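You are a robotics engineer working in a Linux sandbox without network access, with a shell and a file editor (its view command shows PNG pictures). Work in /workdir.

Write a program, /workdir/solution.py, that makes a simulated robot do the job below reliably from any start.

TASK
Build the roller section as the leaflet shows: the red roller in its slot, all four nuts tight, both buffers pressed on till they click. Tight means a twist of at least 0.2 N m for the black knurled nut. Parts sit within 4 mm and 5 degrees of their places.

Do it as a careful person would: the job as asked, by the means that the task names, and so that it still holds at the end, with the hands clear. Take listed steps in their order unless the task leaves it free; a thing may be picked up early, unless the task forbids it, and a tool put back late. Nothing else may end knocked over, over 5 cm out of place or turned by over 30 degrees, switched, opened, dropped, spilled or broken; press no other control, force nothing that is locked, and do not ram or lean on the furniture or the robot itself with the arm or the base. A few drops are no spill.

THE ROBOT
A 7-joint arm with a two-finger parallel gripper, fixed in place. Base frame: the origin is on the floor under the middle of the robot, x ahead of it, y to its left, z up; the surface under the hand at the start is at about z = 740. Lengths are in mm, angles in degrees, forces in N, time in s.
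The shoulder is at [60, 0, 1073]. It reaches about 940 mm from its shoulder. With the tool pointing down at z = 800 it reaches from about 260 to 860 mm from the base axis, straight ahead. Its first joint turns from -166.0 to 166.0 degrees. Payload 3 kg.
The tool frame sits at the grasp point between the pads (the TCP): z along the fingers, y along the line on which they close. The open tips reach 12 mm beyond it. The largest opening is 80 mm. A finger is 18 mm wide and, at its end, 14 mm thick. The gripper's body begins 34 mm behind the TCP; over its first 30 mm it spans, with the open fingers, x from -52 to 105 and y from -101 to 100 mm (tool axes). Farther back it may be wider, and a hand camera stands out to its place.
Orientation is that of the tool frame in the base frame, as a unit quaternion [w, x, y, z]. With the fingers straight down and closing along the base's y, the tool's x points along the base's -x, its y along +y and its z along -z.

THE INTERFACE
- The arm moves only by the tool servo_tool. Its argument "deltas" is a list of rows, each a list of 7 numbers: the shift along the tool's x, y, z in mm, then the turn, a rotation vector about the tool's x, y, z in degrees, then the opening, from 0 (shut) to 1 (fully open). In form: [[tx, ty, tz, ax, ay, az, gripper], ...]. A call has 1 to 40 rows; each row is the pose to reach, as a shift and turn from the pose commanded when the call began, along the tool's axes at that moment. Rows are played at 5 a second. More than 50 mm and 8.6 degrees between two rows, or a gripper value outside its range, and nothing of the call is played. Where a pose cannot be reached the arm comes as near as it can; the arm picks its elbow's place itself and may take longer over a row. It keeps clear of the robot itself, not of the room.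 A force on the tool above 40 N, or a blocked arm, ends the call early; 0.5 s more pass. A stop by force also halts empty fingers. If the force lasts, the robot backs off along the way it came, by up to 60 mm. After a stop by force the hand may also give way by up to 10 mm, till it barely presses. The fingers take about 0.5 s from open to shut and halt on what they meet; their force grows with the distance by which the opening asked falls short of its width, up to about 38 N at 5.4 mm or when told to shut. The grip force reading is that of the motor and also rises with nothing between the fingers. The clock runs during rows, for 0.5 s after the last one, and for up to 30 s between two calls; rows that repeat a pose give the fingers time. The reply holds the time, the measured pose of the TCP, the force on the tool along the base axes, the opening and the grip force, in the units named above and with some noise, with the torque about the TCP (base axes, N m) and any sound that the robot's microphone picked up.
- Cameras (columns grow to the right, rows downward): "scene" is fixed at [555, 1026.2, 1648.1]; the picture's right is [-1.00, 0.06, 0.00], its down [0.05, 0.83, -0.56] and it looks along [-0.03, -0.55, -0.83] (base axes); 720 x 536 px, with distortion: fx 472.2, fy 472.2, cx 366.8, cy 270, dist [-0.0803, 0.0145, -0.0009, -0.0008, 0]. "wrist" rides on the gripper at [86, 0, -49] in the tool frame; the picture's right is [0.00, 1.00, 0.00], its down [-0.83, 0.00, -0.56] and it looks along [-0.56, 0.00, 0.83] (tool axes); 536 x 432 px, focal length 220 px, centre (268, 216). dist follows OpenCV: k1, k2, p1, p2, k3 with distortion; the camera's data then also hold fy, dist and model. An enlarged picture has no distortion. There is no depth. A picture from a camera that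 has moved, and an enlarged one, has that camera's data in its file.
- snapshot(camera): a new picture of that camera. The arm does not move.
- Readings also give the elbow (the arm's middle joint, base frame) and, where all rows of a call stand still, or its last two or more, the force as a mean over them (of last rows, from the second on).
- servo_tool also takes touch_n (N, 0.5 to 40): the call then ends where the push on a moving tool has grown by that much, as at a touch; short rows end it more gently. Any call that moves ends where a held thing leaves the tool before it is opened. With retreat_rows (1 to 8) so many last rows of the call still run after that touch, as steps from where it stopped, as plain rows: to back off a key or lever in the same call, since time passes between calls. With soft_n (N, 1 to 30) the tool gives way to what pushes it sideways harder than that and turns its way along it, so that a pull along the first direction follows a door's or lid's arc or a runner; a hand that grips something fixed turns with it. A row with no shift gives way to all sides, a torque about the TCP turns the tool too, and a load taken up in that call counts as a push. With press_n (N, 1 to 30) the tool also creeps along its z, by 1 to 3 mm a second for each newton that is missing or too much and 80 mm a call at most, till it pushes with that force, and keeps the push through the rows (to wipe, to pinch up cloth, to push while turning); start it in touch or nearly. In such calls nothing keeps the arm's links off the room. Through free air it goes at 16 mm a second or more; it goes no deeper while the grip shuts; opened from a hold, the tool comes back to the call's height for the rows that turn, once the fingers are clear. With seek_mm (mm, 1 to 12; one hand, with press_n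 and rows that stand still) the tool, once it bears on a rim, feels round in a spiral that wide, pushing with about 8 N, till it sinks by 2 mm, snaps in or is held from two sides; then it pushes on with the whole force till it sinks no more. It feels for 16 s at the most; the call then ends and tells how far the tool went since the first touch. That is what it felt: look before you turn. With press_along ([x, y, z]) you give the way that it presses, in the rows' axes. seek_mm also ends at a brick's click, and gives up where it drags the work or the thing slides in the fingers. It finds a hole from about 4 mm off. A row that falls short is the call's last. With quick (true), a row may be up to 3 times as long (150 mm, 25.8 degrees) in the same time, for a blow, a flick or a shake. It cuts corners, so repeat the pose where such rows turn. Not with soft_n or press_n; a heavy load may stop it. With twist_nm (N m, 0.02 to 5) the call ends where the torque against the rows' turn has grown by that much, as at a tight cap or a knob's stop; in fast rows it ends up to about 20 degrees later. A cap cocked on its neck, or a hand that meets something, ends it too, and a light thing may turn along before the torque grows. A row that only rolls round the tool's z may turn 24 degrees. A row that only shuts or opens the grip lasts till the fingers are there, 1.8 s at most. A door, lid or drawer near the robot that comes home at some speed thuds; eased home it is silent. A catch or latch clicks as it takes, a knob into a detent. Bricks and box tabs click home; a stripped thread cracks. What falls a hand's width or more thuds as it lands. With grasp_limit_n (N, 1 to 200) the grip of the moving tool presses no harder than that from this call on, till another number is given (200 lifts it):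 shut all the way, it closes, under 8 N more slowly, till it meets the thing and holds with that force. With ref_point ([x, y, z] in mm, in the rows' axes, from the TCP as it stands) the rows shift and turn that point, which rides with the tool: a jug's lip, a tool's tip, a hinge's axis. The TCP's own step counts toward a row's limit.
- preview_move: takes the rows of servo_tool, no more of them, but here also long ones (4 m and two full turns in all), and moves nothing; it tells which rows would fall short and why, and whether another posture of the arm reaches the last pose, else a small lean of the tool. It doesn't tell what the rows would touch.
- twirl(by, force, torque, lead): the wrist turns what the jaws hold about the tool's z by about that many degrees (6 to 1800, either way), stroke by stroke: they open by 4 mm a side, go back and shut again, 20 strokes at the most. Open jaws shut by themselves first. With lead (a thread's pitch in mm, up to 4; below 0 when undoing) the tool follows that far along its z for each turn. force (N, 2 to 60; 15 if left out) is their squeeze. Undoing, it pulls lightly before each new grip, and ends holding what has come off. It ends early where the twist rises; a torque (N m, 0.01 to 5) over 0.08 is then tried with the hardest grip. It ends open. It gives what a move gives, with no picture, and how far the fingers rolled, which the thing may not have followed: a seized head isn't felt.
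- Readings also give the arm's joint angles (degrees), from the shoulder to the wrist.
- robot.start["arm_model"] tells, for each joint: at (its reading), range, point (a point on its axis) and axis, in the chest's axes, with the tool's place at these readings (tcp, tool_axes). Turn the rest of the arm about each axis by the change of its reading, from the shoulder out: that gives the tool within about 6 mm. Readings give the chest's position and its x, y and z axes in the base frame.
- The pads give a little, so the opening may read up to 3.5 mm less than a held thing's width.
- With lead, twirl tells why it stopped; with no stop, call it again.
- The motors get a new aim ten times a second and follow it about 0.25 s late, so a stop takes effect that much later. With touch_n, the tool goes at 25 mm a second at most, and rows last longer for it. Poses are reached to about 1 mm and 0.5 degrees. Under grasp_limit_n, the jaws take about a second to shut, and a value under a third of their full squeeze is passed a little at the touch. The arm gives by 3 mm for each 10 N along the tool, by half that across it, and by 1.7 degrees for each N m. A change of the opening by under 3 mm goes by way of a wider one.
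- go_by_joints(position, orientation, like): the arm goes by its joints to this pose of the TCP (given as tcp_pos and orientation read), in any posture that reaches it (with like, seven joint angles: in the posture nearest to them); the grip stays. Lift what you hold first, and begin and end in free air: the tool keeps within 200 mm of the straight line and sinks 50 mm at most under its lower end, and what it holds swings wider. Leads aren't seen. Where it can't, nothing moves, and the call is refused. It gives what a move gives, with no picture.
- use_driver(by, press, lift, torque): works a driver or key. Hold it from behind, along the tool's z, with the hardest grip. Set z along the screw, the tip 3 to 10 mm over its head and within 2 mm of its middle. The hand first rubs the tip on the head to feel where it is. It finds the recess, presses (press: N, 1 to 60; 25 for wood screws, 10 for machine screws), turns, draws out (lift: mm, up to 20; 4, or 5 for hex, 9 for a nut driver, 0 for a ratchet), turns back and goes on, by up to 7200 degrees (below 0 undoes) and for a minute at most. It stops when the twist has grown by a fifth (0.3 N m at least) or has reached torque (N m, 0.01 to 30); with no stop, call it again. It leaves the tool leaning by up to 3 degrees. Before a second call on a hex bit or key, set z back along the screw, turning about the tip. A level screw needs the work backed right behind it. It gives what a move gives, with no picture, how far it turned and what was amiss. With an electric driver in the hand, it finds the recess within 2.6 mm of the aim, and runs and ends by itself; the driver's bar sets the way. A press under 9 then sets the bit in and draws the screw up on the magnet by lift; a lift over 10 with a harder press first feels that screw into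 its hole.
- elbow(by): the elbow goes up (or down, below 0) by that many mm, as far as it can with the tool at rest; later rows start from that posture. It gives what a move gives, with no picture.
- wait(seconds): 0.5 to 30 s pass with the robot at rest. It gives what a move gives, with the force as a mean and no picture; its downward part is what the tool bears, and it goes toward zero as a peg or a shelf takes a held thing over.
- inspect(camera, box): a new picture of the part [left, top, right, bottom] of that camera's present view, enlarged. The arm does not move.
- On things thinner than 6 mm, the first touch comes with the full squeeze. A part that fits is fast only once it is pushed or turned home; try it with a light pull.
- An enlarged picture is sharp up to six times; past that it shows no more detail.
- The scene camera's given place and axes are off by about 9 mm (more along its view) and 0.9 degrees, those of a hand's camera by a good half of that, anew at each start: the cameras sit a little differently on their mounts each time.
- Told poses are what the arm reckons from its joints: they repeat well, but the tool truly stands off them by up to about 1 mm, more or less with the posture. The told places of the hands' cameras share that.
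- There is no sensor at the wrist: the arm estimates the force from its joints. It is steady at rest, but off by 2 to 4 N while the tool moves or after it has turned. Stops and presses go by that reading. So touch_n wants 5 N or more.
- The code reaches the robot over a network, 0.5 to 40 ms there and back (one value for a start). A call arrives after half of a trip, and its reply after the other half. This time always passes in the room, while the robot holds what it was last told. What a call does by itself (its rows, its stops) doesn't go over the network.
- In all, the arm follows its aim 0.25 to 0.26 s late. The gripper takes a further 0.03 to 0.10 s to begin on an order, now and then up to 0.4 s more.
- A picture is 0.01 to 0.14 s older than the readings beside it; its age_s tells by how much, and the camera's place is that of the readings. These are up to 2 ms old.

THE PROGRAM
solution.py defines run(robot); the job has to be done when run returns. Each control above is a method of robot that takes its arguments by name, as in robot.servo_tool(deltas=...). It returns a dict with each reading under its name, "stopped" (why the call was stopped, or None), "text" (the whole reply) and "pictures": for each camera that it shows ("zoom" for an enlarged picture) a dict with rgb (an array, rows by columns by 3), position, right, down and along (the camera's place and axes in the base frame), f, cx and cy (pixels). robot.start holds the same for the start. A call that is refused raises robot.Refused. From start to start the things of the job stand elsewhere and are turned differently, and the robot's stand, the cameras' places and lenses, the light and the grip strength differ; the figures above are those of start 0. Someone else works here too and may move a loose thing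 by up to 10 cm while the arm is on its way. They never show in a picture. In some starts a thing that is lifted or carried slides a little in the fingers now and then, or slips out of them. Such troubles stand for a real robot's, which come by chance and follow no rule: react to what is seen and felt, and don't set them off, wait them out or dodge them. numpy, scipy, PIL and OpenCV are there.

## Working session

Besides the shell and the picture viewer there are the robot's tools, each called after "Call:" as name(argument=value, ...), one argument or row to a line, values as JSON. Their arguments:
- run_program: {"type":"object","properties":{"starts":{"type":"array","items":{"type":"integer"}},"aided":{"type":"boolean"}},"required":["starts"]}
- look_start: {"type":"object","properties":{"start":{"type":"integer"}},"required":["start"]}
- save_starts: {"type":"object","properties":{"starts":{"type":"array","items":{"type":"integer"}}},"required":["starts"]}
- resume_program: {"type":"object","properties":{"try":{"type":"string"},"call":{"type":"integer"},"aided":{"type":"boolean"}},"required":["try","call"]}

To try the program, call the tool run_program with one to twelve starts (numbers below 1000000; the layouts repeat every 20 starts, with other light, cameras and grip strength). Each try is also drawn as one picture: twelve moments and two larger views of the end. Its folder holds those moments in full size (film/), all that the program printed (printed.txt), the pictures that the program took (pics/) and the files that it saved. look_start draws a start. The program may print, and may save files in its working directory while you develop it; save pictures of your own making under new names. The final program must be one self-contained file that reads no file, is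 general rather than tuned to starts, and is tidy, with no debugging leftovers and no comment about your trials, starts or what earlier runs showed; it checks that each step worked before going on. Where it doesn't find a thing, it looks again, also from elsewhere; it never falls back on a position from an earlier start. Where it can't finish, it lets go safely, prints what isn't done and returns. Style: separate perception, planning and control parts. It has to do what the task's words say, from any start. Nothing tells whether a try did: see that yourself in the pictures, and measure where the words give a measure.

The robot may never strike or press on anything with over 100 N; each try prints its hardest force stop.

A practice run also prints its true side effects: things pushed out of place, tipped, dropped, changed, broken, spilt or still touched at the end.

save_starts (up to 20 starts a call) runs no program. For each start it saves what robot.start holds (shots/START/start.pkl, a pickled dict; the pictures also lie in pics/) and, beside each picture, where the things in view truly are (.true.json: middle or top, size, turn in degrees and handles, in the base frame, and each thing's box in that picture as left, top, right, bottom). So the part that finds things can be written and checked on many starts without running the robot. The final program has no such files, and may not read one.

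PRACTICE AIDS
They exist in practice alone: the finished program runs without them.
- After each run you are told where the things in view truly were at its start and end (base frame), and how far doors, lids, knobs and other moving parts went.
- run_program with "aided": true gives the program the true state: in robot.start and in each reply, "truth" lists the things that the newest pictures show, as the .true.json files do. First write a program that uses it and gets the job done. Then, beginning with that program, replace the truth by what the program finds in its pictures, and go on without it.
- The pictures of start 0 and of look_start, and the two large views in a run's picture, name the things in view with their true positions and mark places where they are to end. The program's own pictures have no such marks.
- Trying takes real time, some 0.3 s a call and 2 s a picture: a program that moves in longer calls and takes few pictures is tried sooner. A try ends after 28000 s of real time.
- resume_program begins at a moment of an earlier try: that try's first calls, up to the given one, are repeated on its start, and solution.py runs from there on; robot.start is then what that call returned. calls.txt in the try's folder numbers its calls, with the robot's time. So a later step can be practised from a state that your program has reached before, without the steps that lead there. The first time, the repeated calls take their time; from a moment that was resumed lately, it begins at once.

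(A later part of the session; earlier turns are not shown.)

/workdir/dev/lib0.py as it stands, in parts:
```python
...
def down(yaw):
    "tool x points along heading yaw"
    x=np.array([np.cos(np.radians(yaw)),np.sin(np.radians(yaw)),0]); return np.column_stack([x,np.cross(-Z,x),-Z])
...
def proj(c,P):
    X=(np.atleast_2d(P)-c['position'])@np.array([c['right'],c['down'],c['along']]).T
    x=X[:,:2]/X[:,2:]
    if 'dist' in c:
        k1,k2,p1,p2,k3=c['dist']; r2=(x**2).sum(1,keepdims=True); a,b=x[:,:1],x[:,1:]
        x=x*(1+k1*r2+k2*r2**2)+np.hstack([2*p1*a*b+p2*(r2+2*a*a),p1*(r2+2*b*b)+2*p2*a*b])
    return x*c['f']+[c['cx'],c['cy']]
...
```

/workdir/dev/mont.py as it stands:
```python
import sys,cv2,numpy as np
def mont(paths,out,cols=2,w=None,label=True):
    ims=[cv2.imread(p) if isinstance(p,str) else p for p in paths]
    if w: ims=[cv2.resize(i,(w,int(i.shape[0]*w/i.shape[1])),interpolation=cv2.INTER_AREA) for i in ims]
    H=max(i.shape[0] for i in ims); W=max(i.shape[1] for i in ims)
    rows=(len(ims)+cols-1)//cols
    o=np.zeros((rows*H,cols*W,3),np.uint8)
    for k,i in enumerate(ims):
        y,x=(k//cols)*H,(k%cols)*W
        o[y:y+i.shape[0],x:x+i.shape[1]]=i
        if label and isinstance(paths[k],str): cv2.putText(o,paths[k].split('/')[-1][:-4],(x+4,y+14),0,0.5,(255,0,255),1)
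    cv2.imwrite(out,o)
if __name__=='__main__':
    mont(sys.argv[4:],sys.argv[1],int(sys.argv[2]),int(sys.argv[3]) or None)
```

```bash
cd /workdir; d=$(ls -d runs/* | tail -1); awk '/^    /{if(seen[$0]++)next} {print}' $d/printed.txt | grep -v fine | cut -c1-420; tail -3 $d/calls.txt; python3 dev/mont.py pics/a.png 5 400 $(ls $d/pics/*.png | grep -v scene| tail -n 20)
```

```text
move [735.   0. 880.] err [ 1.3 -0.1 -0.3] F [-0.5, 0.0, 1.6] w 23.5 0.1 q3 6 t 148.4 []
move [750. -53. 804.] err [0.8 0.6 1.1] F [1.7, 0.5, 2.9] w 23.5 0.2 q3 3 t 154.1 []
move [750.8 -52.4 805.1] err [-0.4  0.1 -0.5] F [0.3, 0.6, 2.6] w 16.0 26.1 q3 3 t 155.4 ['mean force: [0.65, 0.54, 2.72]']
move [752. -53. 808.] err [-1.5  0.4 -1.7] F [-1.0, 1.7, -0.6] w 15.6 25.9 q3 3 t 156.3 []
move [752. -53. 800.] err [-1.3  0.6  4.8] F [-4.3, 1.8, 1.1] w 15.6 26.0 q3 4 t 158.3 ["stopped in row 7: the force on the tool changed by as much as was asked; the commanded pose now lies on the row's line, as far along as the tool got"]
move [750.7 -52.4 804.8] err [0. 0. 0.] F [0.0, 0.2, 0.4] w 23.8 0.0 q3 4 t 159.8 ['mean force: [-0.43, 0.35, 0.29]']
move [750. -53. 860.] err [ 0.4 -1.1 -1. ] F [-1.1, 0.3, -1.1] w 23.8 0.1 q3 4 t 160.8 []
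    grey drum roller [706.0, -85.0, 782.0] 90.0 9 [755.0, 809.0]
    red brake roller [705.0, -21.0, 782.0] 90.0 9 [754.0, 809.0]
    grey drum roller [706.0, 43.0, 782.0] 90.0 9 [754.0, 809.0]
    blue keeper bar [750.0, -86.0, 795.0] 90.0 13 [787.0, 804.0]
    blue keeper bar [659.0, -85.0, 791.0] 90.0 0 [787.0, 795.0]
    black knurled nut [754.0, 217.0, 753.0] 85.0 0 [748.0, 759.0]
    black knurled nut [729.0, 274.0, 753.0] 95.0 0 [748.0, 759.0]
    yellow end buffer [758.0, 325.0, 768.0] 81.0 0 [748.0, 788.0]
    black knurled nut [702.0, 206.0, 753.0] 91.0 0 [748.0, 759.0]
    black knurled nut [685.0, 260.0, 753.0] 90.0 0 [748.0, 759.0]
    yellow end buffer [692.0, 330.0, 768.0] 83.0 0 [748.0, 788.0]
    leaflet [392.0, -70.0, 873.0] 89.0 0 [740.0, 1005.0]
move [702.2 205.8 860. ] err [ 0.4 -1.1  0. ] F [-1.2, -0.2, -0.6] w 39.8 0.1 q3 8 t 162.7 []
move [702.2 205.8 766. ] err [0.3 0.  0.5] F [-0.1, 0.4, 0.8] w 39.8 0.2 q3 7 t 168.2 []
move [702.5 205.8 766.5] err [-0.1  0.  -0.1] F [-0.2, 0.2, 0.4] w 25.2 26.2 q3 7 t 169.5 ['mean force: [-0.18, 0.28, 0.69]']
move [702.2 205.8 860. ] err [-1.2  0.  -0.1] F [-1.0, 1.4, -1.8] w 25.2 26.2 q3 7 t 171.1 ['mean force: [-0.93, 1.18, -1.67]']
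move [ 750. -271.  860.] err [-0.4 -0.4 -0.8] F [0.4, 1.0, 0.3] w 25.2 25.4 q3 3 t 174.1 []
move [ 750. -271.  815.] err [0. 0. 5.] F [-0.6, 0.3, 2.1] w 25.2 26.4 q3 3 t 180.9 ["stopped in row 13: the force on the tool changed by as much as was asked; the commanded pose now lies on the row's line, as far along as the tool got"]
move [ 750. -271.  820.] err [ 0.6 -0.6  0.3] F [-0.7, 0.6, 1.1] w 40.5 0.0 q3 3 t 182.3 ['mean force: [-0.76, 0.76, 1.4]']
    grey drum roller [704.0, -149.0, 782.0] 90.0 7 [755.0, 809.0]
    grey drum roller [704.0, -213.0, 782.0] 90.0 9 [754.0, 809.0]
    black knurled nut [750.0, -271.0, 807.0] 91.0 0 [802.0, 813.0]
move [ 750.6 -271.6  817.3] err [ 0.8 -0.9  0.4] F [-0.9, 1.3, 1.2] w 40.5 0.1 q3 3 t 183.1 []
twirl {'by': 720, 'force': 15, 'torque': 0.3, 'lead': 1.25} p [ 749.8 -270.   815.8] F [2.1, -10.0, -1.7] M [1.05, -0.26, -0.36] w 40.8 0.1 q [-7.1, 55.3, -19.9, 74.7, 20.3, 54.0, 59.2] t 223.6 ['mean force: [2.05, -9.92, -1.85]', 'fingers rolled: 720.0', 'strokes: 5']
    black knurled nut [750.0, -271.0, 805.0] 93.0 0 [799.0, 810.0]
twirl {'by': 1800, 'force': 15, 'torque': 0.3, 'lead': 1.25} p [ 749.8 -270.6  813. ] F [3.4, -11.7, -1.9] M [1.23, -0.12, -0.59] w 40.5 0.1 q [-3.5, 56.7, -25.3, 74.6, 26.0, 54.4, 107.6] t 283.2 ['mean force: [3.28, -11.78, -1.91]', 'fingers rolled: 950.0', 'strokes: 6']
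    grey drum roller [706.0, -85.0, 782.0] 90.0 7 [755.0, 809.0]
    blue keeper bar [751.0, -84.0, 796.0] 90.0 5 [786.0, 806.0]
    black knurled nut [750.0, -271.0, 802.0] -133.0 0 [796.0, 807.0]
twirl {'by': 1800, 'force': 15, 'torque': 0.3, 'lead': 1.25} p [ 749.8 -270.8  812.5] F [3.1, -10.2, -2.6] M [1.2, -0.15, -0.52] w 39.8 0.1 q [-7.6, 55.4, -19.2, 74.8, 19.3, 53.3, 75.8] t 318.3 ['mean force: [2.98, -10.09, -2.63]', 'fingers rolled: 320.0', 'strokes: 4', 'stopped: the twist at the wrist rose to the torque asked for']
    grey drum roller [706.0, -85.0, 782.0] 90.0 9 [754.0, 809.0]
    blue keeper bar [751.0, -84.0, 791.0] 90.0 0 [787.0, 795.0]
    black knurled nut [750.0, -271.0, 801.0] -61.0 0 [795.0, 806.0]
move [ 749.8 -270.8  862.5] err [-0.3 -0.1 -0.6] F [3.4, -10.1, -2.7] w 39.8 0.1 q3 -20 t 319.3 []
move [685. 260. 860.] err [  42.6 -348.2    2.2] F [2.3, -11.8, -2.9] w 39.8 0.1 q3 -85 t 321.9 ['out of reach, approached as far as the arm can: row 8 (row 8: joint 7 at its end (1 is at the shoulder); short by 20.0 mm and 6.0 degrees)']
move [685. 260. 766.] err [  40.2 -318.6   52.2] F [-0.7, 0.4, 1.3] w 39.8 0.0 q3 -90 t 326.8 ['stops so far: 1, the hardest at 40 N', "stopped in row 1: the force on the tool changed by as much as was asked; the commanded pose now lies on the row's line, as far along as the tool got"]
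move [725.2 -58.6 818.2] err [ 0.5  0.6 -0.3] F [-0.4, 1.0, 0.3] w 0.0 20.7 q3 -88 t 328.2 ['mean force: [-0.3, 0.68, 0.47]', 'stops so far: 1, the hardest at 40 N']
move [685. 260. 860.] err [  39.8 -313.1  -41.1] F [-0.4, 0.9, 0.3] w 0.0 20.5 q3 -82 t 328.9 ['out of reach, approached as far as the arm can: row 1 (row 1: joint 7 at its end (1 is at the shoulder); short by 30.0 mm and 0.0 degrees)', 'stops so far: 1, the hardest at 40 N']
move [ 660. -271.  860.] err [  44.7 -218.2  -40.7] F [-1.7, 0.9, -0.5] w 0.0 20.5 q3 -73 t 332.3 ['out of reach, approached as far as the arm can: row 12 (row 12: the arm is stretched; short by 18.0 mm and 0.0 degrees)', 'the upper arm leant on something, up to 9 N', 'stops so far: 1, the hardest at 40 N']
move [ 660. -271.  815.] err [-0.3  0.1  3.3] F [-0.7, 0.3, 1.0] w 0.0 20.2 q3 -71 t 341.7 ['stops so far: 1, the hardest at 40 N', "stopped in row 15: the force on the tool changed by as much as was asked; the commanded pose now lies on the row's line, as far along as the tool got"]
[ 659.4 -264.4  818.2] ['mean force: [-0.6, 1.53, 8.26]', 'the tool went since the first touch: [-0.7, 6.5, -0.1]', 'stops so far: 1, the hardest at 40 N']
twirl {'by': 720, 'force': 15, 'torque': 0.3, 'lead': 1.25} p [ 658.4 -264.   818.2] F [0.7, 1.3, 1.2] M [-0.12, 0.12, -0.05] w 0.0 20.7 q [30.7, 70.3, -68.6, 98.7, 73.7, 66.3, 102.3] t 360.9 ['mean force: [0.85, 1.43, 1.84]', 'stops so far: 1, the hardest at 40 N', 'fingers rolled: 0.0', 'strokes: 0', 'stopped: the jaws are shut, and hold nothing']
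    grey drum roller [704.0, -85.0, 782.0] 90.0 63 [750.0, 814.0]
    leaflet [362.0, -339.0, 873.0] 114.0 0 [740.0, 1005.0]
twirl {'by': 1800, 'force': 15, 'torque': 0.3, 'lead': 1.25} p [ 658.4 -264.   818.2] F [0.7, 1.2, 0.9] M [-0.1, 0.15, -0.05] w 0.0 20.1 q [30.7, 70.3, -68.6, 98.7, 73.7, 66.3, 102.3] t 363.0 ['mean force: [0.61, 1.25, 0.93]', 'stops so far: 1, the hardest at 40 N', 'fingers rolled: 0.0', 'strokes: 0', 'stopped: the jaws are shut, and hold nothing']
twirl {'by': 1800, 'force': 15, 'torque': 0.3, 'lead': 1.25} p [ 658.4 -264.   818.2] F [0.7, 1.3, 1.0] M [-0.12, 0.15, -0.06] w 0.0 20.0 q [30.7, 70.3, -68.6, 98.7, 73.7, 66.3, 102.3] t 365.1 ['mean force: [0.67, 1.3, 0.93]', 'stops so far: 1, the hardest at 40 N', 'fingers rolled: 0.0', 'strokes: 0', 'stopped: the jaws are shut, and hold nothing']
twirl {'by': 1800, 'force': 15, 'torque': 0.3, 'lead': 1.25} p [ 658.4 -264.   818.2] F [0.7, 1.3, 0.9] M [-0.12, 0.15, -0.05] w 0.0 20.4 q [30.7, 70.3, -68.6, 98.7, 73.7, 66.3, 102.3] t 367.2 ['mean force: [0.76, 1.27, 0.96]', 'stops so far: 1, the hardest at 40 N', 'fingers rolled: 0.0', 'strokes: 0', 'stopped: the jaws are shut, and hold nothing']
move [ 658.4 -264.   868.2] err [0.  0.2 0.2] F [-0.6, 0.9, -0.4] w 0.0 20.3 q3 -72 t 368.1 ['stops so far: 1, the hardest at 40 N']
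move [692. 330. 880.] err [-1.2  0.1 -1. ] F [-2.5, 5.8, 2.6] w 40.1 0.1 q3 -54 t 372.9 ['stops so far: 1, the hardest at 40 N']
move [692. 330. 784.] err [0.  0.4 0. ] F [0.0, -0.1, 2.4] w 40.1 0.0 q3 -49 t 376.9 ['stops so far: 1, the hardest at 40 N']
move [692.  330.4 784. ] err [ 0.2 -0.1  0.3] F [-0.3, -0.3, 1.9] w 23.1 25.4 q3 -49 t 378.3 ['mean force: [-0.15, -0.16, 2.13]', 'stops so far: 1, the hardest at 40 N']
move [692. 330. 870.] err [-0.8  0.2  0.1] F [-0.2, -0.1, 0.6] w 23.1 26.5 q3 -55 t 379.8 ['mean force: [-0.23, -0.04, 0.48]', 'stops so far: 1, the hardest at 40 N']
move [686. 128. 870.] err [-1.3  0.1  0.4] F [-0.5, 0.9, -0.7] w 23.1 25.5 q3 -59 t 381.6 ['stops so far: 1, the hardest at 40 N']
move [686. 128. 822.] err [-0.2  0.   4.5] F [0.1, -0.6, 2.2] w 23.1 26.1 q3 -54 t 391.4 ['heard: snap', 'stops so far: 1, the hardest at 40 N', "stopped in row 27: the force on the tool changed by as much as was asked; the commanded pose now lies on the row's line, as far along as the tool got"]
10 [685.8 128.  826.5] [-4.4, -0.1, 10.1] ['mean force: [-5.3, 0.32, 9.48]', 'stops so far: 1, the hardest at 40 N']
    yellow end buffer [686.0, 128.0, 810.0] 83.0 0 [790.0, 830.0]
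20 [685.8 128.  826.5] [-10.8, 0.8, 21.4] ['mean force: [-9.16, 0.33, 19.41]', 'stops so far: 1, the hardest at 40 N']
30 [685.9 128.  826.5] [-13.3, -0.2, 29.3] ['mean force: [-13.11, 0.02, 29.07]', 'stops so far: 1, the hardest at 40 N']
move [685.9 128.  826.5] err [-0.1  0.  -0.1] F [0.1, -1.1, 0.7] w 40.1 0.1 q3 -54 t 401.3 ['mean force: [0.15, -1.18, 0.92]', 'stops so far: 1, the hardest at 40 N']
move [686. 128. 880.] err [  0.5  -0.9 -12.8] F [0.9, -1.3, -0.7] w 40.1 0.0 q3 -57 t 402.2 ['stops so far: 1, the hardest at 40 N']
217 402.2 s servo_tool
218 402.3 s inspect
219 402.3 s snapshot
```

View /workdir/pics/a.png

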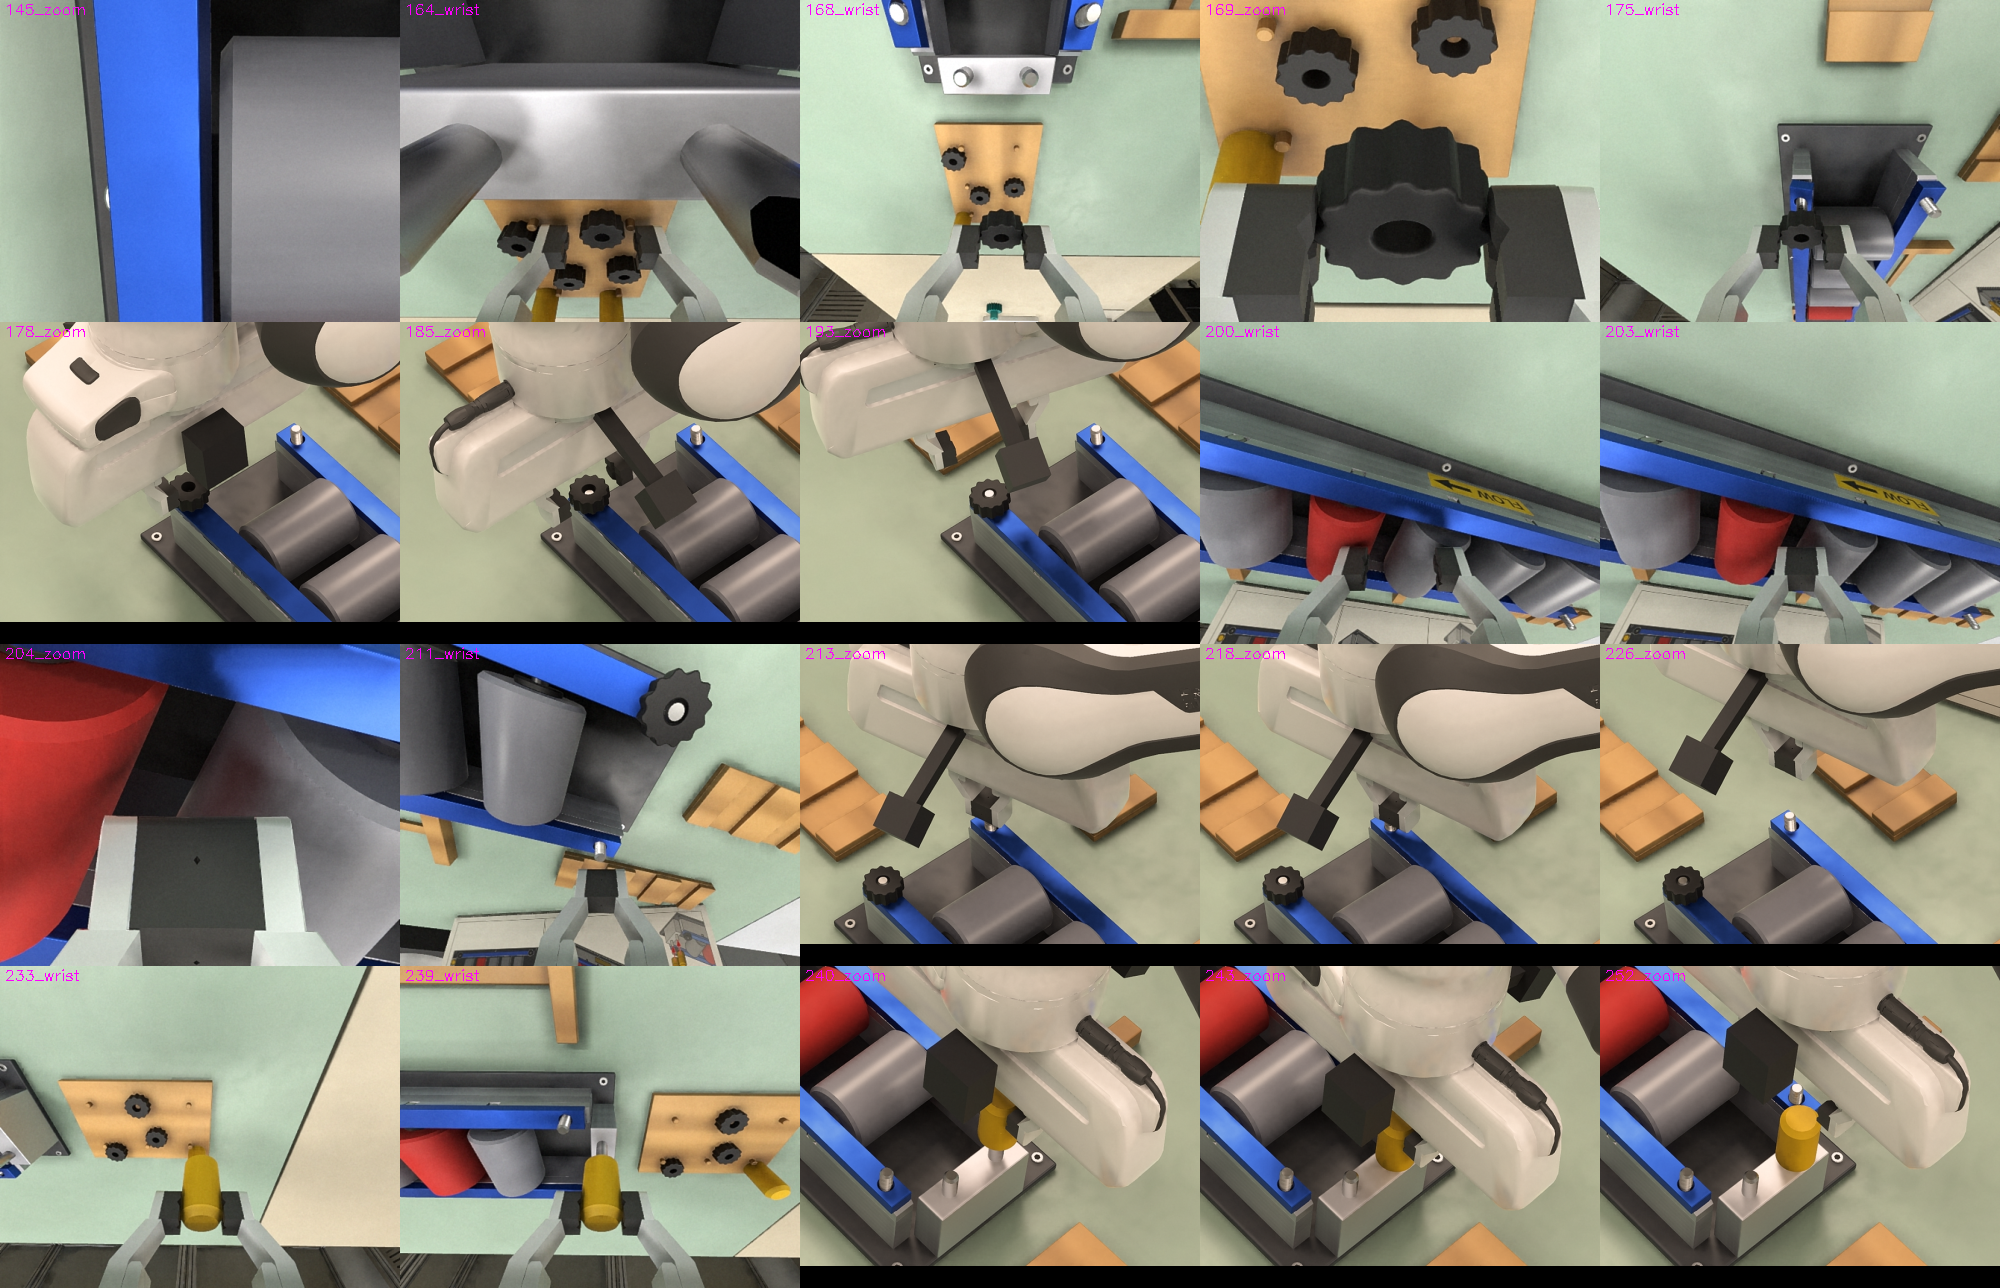

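```bash
cd /workdir; mkdir -p src
cat > src/0_geometry.py <<'E'
"""Builds the roller section: five rollers, two keeper bars, four nuts and two buffers.

The file has five parts: geometry (poses and the kit's dimensions), perception,
planning, control, and the job that ties them together.
Lengths are in mm, angles in degrees, forces in N.
"""
import itertools

import cv2
import numpy as np
from scipy.optimize import least_squares
from scipy.spatial.transform import Rotation

# ======================================================================================
# Geometry
# ======================================================================================

X, Y, Z = np.eye(3)


class Trouble(Exception):
    """A step did not work out."""


def unit(v):
    v = np.asarray(v, float)
    return v / np.maximum(np.linalg.norm(v, axis=-1, keepdims=True), 1e-9)


def level(v):
    return np.asarray(v, float) * [1, 1, 0]


def turn(rotvec):
    return Rotation.from_rotvec(np.array(rotvec, float), degrees=True).as_matrix()


def rotvec(R):
    return Rotation.from_matrix(R).as_rotvec(degrees=True)


def heading(v):
    return np.degrees(np.arctan2(v[1], v[0]))


def bearing(angle):
    return np.array([np.cos(np.radians(angle)), np.sin(np.radians(angle)), 0.0])


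def wrap(angle, middle=0.0):
    return (angle - middle + 180) % 360 - 180 + middle


def angle_between(a, b):
    return np.degrees(np.arccos(np.clip(unit(a) @ unit(b), -1, 1)))


def shortest_turn(a, b):
    """Rotation vector that takes direction a to direction b."""
    return unit(np.cross(a, b)) * angle_between(a, b)


def grid(xs, ys, zs):
    return np.array(list(itertools.product(xs, ys, zs)), float)


def circle(radius, count=24):
    a = np.arange(count) * 2 * np.pi / count
    return radius * np.column_stack([np.cos(a), np.sin(a), 0 * a])


class Pose:
    """A rigid placement: pose(points) maps local points outward, a @ b chains two."""

    def __init__(self, p=(0, 0, 0), R=None):
        self.p = np.array(p, float)
        self.R = np.eye(3) if R is None else R

    def __call__(self, points):
        return np.asarray(points, float) @ self.R.T + self.p

    def __matmul__(self, other):
        return Pose(self(other.p), self.R @ other.R)

    def local(self, points):
        return (np.asarray(points, float) - self.p) @ self.R

    def inverse(self):
        return Pose(-self.p @ self.R, self.R.T)

    def shifted(self, by):
        return Pose(self.p + by, self.R)

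    def turned(self, by, about=None):
        about = self.p if about is None else about
        return Pose(about + turn(by) @ (self.p - about), turn(by) @ self.R)

    def nudged(self, step):
        """Shifted by step[:3] and turned by step[3:], both in the pose's own axes."""
        return self @ Pose(step[:3], turn(step[3:6]))

    x = property(lambda self: self.R[:, 0])
    y = property(lambda self: self.R[:, 1])
    z = property(lambda self: self.R[:, 2])


def upright(p, yaw=0.0):
    return Pose(p, turn(Z * yaw))


class Solid:
    """A box, or with round_axis a cylinder, for clearance and line-of-sight tests."""

    def __init__(self, pose, half, round_axis=None):
        self.pose, self.half, self.round_axis = pose, np.array(half, float), round_axis

    @staticmethod
    def spanning(pose, low, high, round_axis=None):
        low, high = np.array(low, float), np.array(high, float)
        return Solid(pose @ Pose((low + high) / 2), abs(high - low) / 2, round_axis)

    def distance(self, points):
        q = abs(self.pose.local(points))
        if self.round_axis is None:
            d = q - self.half
        else:
            k = self.round_axis
            radial = np.linalg.norm(np.delete(q, k, axis=1), axis=1)
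            d = np.column_stack([q[:, k] - self.half[k], radial - self.half[k - 1]])
        return np.linalg.norm(np.maximum(d, 0), axis=1) + np.minimum(d.max(axis=1), 0)

    def hides(self, eye, points, grow=0.0):
        start = self.pose.local(eye)
        way = self.pose.local(points) - start
        way[abs(way) < 1e-9] = 1e-9
        a, b = (-self.half - grow - start) / way, (self.half + grow - start) / way
        enter, leave = np.minimum(a, b).max(axis=1), np.maximum(a, b).min(axis=1)
        return (enter < leave) & (leave > 0) & (enter < 1)

    def skin(self, spacing):
        """Points on the surface of the box."""
        q = grid(*[np.linspace(-h, h, int(np.ceil(2 * h / spacing)) + 1) for h in self.half])
        return self.pose(q[(abs(q) > self.half - 1e-6).any(axis=1)])


# The frame's axes: x along the rails towards the buffers, z up from the bench.
BENCH_Z = 740.0
PLATE_HALF, PLATE_TOP = (220.0, 66.0), 6.0
RAIL_Y, RAIL_HALF, RAIL_TOP = 45.0, (200.0, 7.0), 47.0
SLOTS, AXLE_Z = 64.0 * np.arange(-2, 3), 42.0
STUD_X, STUD_TOP = 186.0, 66.0
BLOCK_X, BLOCK_HALF_Y, BLOCK_TOP = (203.0, 223.0), 36.0, 50.0
PIN_X, PIN_Y, PIN_TOP = 213.0, 19.0, 68.5
SCREWS, SCREW_RADIUS = grid((-214, 0, 214), (-59, 59), (7.5,)), 3.75
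THREAD_PITCH = 1.25

# The leaflet's axes: x along its foot, y from the foot to the back of its stand, z up.
LEAFLET_HALF, LEAFLET_SHEET, LEAFLET_LEAN, LEAFLET_BASE = 210.0, 300.0, 28.5, 190.0
SHEET = Pose(R=turn(X * (90 - LEAFLET_LEAN)))


def lathe(profile, count=48):
    return np.vstack([circle(radius, count) + Z * height for radius, height in profile])


class Kind:
    """A sort of part: its colour, its size and the convex shape that it shows."""

    def __init__(self, name, colour, half, round_axis, corners):
        self.name, self.colour, self.half = name, colour, np.array(half, float)
        self.round_axis, self.corners = round_axis, corners


DRUM = lathe([(22, -35), (24, -33), (24, 33), (22, 35)]) @ turn(X * 90)
GREY_ROLLER = Kind('grey roller', 'grey', (24, 37, 24), 1, DRUM)
RED_ROLLER = Kind('red roller', 'red', (24, 37, 24), 1, DRUM)
BAR = Kind('keeper bar', 'blue', (200, 8, 4), None, grid((-200, 200), (-8, 8), (-4, 4)))
NUT = Kind('nut', 'black', (13, 13, 5.5), 2, lathe([(12.4, -5.5), (12.4, 5.5)]))
BUFFER = Kind('buffer', 'yellow', (12, 12, 20), 2, lathe([(12, -20), (12, 17), (9, 20)]))
ROLLERS = (GREY_ROLLER, RED_ROLLER)


class Part:
    def __init__(self, kind, pose, seen=0.0):
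        self.kind, self.pose, self.seen = kind, pose, seen

    def solids(self):
        body = [Solid(self.pose, self.kind.half, self.kind.round_axis)]
        return body + [Solid(self.pose, (4, 52, 4), 1)] * (self.kind in ROLLERS)


def frame_solids(frame):
    solids = [Solid.spanning(frame, (-PLATE_HALF[0], -PLATE_HALF[1], 0), (*PLATE_HALF, PLATE_TOP)),
              Solid.spanning(frame, (BLOCK_X[0], -BLOCK_HALF_Y, 0), (BLOCK_X[1], BLOCK_HALF_Y, BLOCK_TOP))]
    for side in (-1, 1):
        solids.append(Solid(frame @ Pose((0, side * RAIL_Y, RAIL_TOP / 2)), (*RAIL_HALF, RAIL_TOP / 2)))
        solids.append(Solid(frame @ Pose((PIN_X, side * PIN_Y, PIN_TOP - 10)), (5, 5, 10), 2))
        solids += [Solid(frame @ Pose((x, side * RAIL_Y, STUD_TOP - 10)), (4, 4, 10), 2)
                   for x in (-STUD_X, STUD_X)]
    return solids


def leaflet_solids(leaflet):
    return [Solid.spanning(leaflet @ SHEET, (-LEAFLET_HALF, 0, -20), (LEAFLET_HALF, LEAFLET_SHEET, 0)),
            Solid.spanning(leaflet, (-LEAFLET_HALF, 0, 0), (LEAFLET_HALF, LEAFLET_BASE, 4))]


# The hand, in the tool's axes.
TIP, FULL_OPENING = 12.0, 80.0
HAND_BODY = [((-31, -101, -100), (31, 101, -34)),
             ((64, -18, -78), (106, 18, -34)),
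             ((30, -10, -125), (90, 10, -70)),
             ((-78, -20, -105), (-35, 20, -52)),
             ((-50, -90, -165), (50, 60, -100)),
             ((-52, -52, -260), (52, 52, -165))]


def finger_solids(tool, opening):
    solids = []
    for side in (-1, 1):
        inner = side * opening / 2
        solids.append(Solid.spanning(tool, (-9, inner, -8), (9, inner + side * 14.5, TIP)))
        solids.append(Solid.spanning(tool, (-10, inner + side * 4, -21), (10, inner + side * 20, -8)))
        solids.append(Solid.spanning(tool, (-11, inner, -34), (11, inner + side * 27, -21)))
    return solids


def hand_solids(tool, opening):
    return [Solid.spanning(tool, *span) for span in HAND_BODY] + finger_solids(tool, opening)


E
cat > dev/h1.py <<'E'
import sys,pickle; sys.path.insert(0,'dev')
exec(open('src/0_geometry.py').read())
from lib0 import proj
from mont import mont
L=pickle.load(open('runs/005_start1/log.pkl','rb'))
def draw(im,c,solids,col=(0,255,255),off=0):
    for s in solids:
        q=grid((-1,1),(-1,1),(-1,1)); uv=proj(c,s.pose(q*s.half))+off
        for i in range(8):
            for j in range(i):
                if (q[i]!=q[j]).sum()==1: cv2.line(im,tuple(int(x) for x in uv[i]),tuple(int(x) for x in uv[j]),col,1,cv2.LINE_AA)
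import json
ims=[]
def load(run,n):
    c=json.load(open(f'runs/{run}/pics/{n}.json')); c={k:np.array(v) if isinstance(v,list) else v for k,v in c.items()}; c['rgb']=cv2.imread(f'runs/{run}/pics/{n}.png')[...,::-1]; return c
from lib0 import down
F=upright((705,-85,740),90)
items=[(l[3],Pose(l[1],l[2]),80) for l in L if l[0][:4]=='hand']
items+=[(load('006_start1','019_zoom'),Pose((705.4,40.5,807.2),down(270)),72.8),(load('008_start1','252_zoom'),Pose((686.5,127,867),down(180)),40),(load('008_start1','178_zoom'),Pose((750,-271,820),down(270)),25)]
# scene camera correction from a few marked points
c=items[3][0]; print(proj(c,[F((186,45,66)),F((186,-45,66)),F((213,19,68.5))]))
obs=np.array([(836-480,615-386),(726-480,700-386),(838-480,667-386)])*1.5
d=(obs-proj(c,[F((186,45,66)),F((186,-45,66)),F((213,19,68.5))])).mean(0)/c['f']; print(d)
for c,T,w in items:
    im=c['rgb'][...,::-1].copy(); draw(im,c,hand_solids(T,w),off=d*c['f']); draw(im,c,frame_solids(F),(255,0,255),off=d*c['f']); ims.append(im)
mont(ims,'pics/a.png',3,660)
E
python3 dev/h1.py
```

```text
[[542.43 308.99]
 [378.16 431.72]
 [543.32 383.58]]
[-0.    0.01]
```

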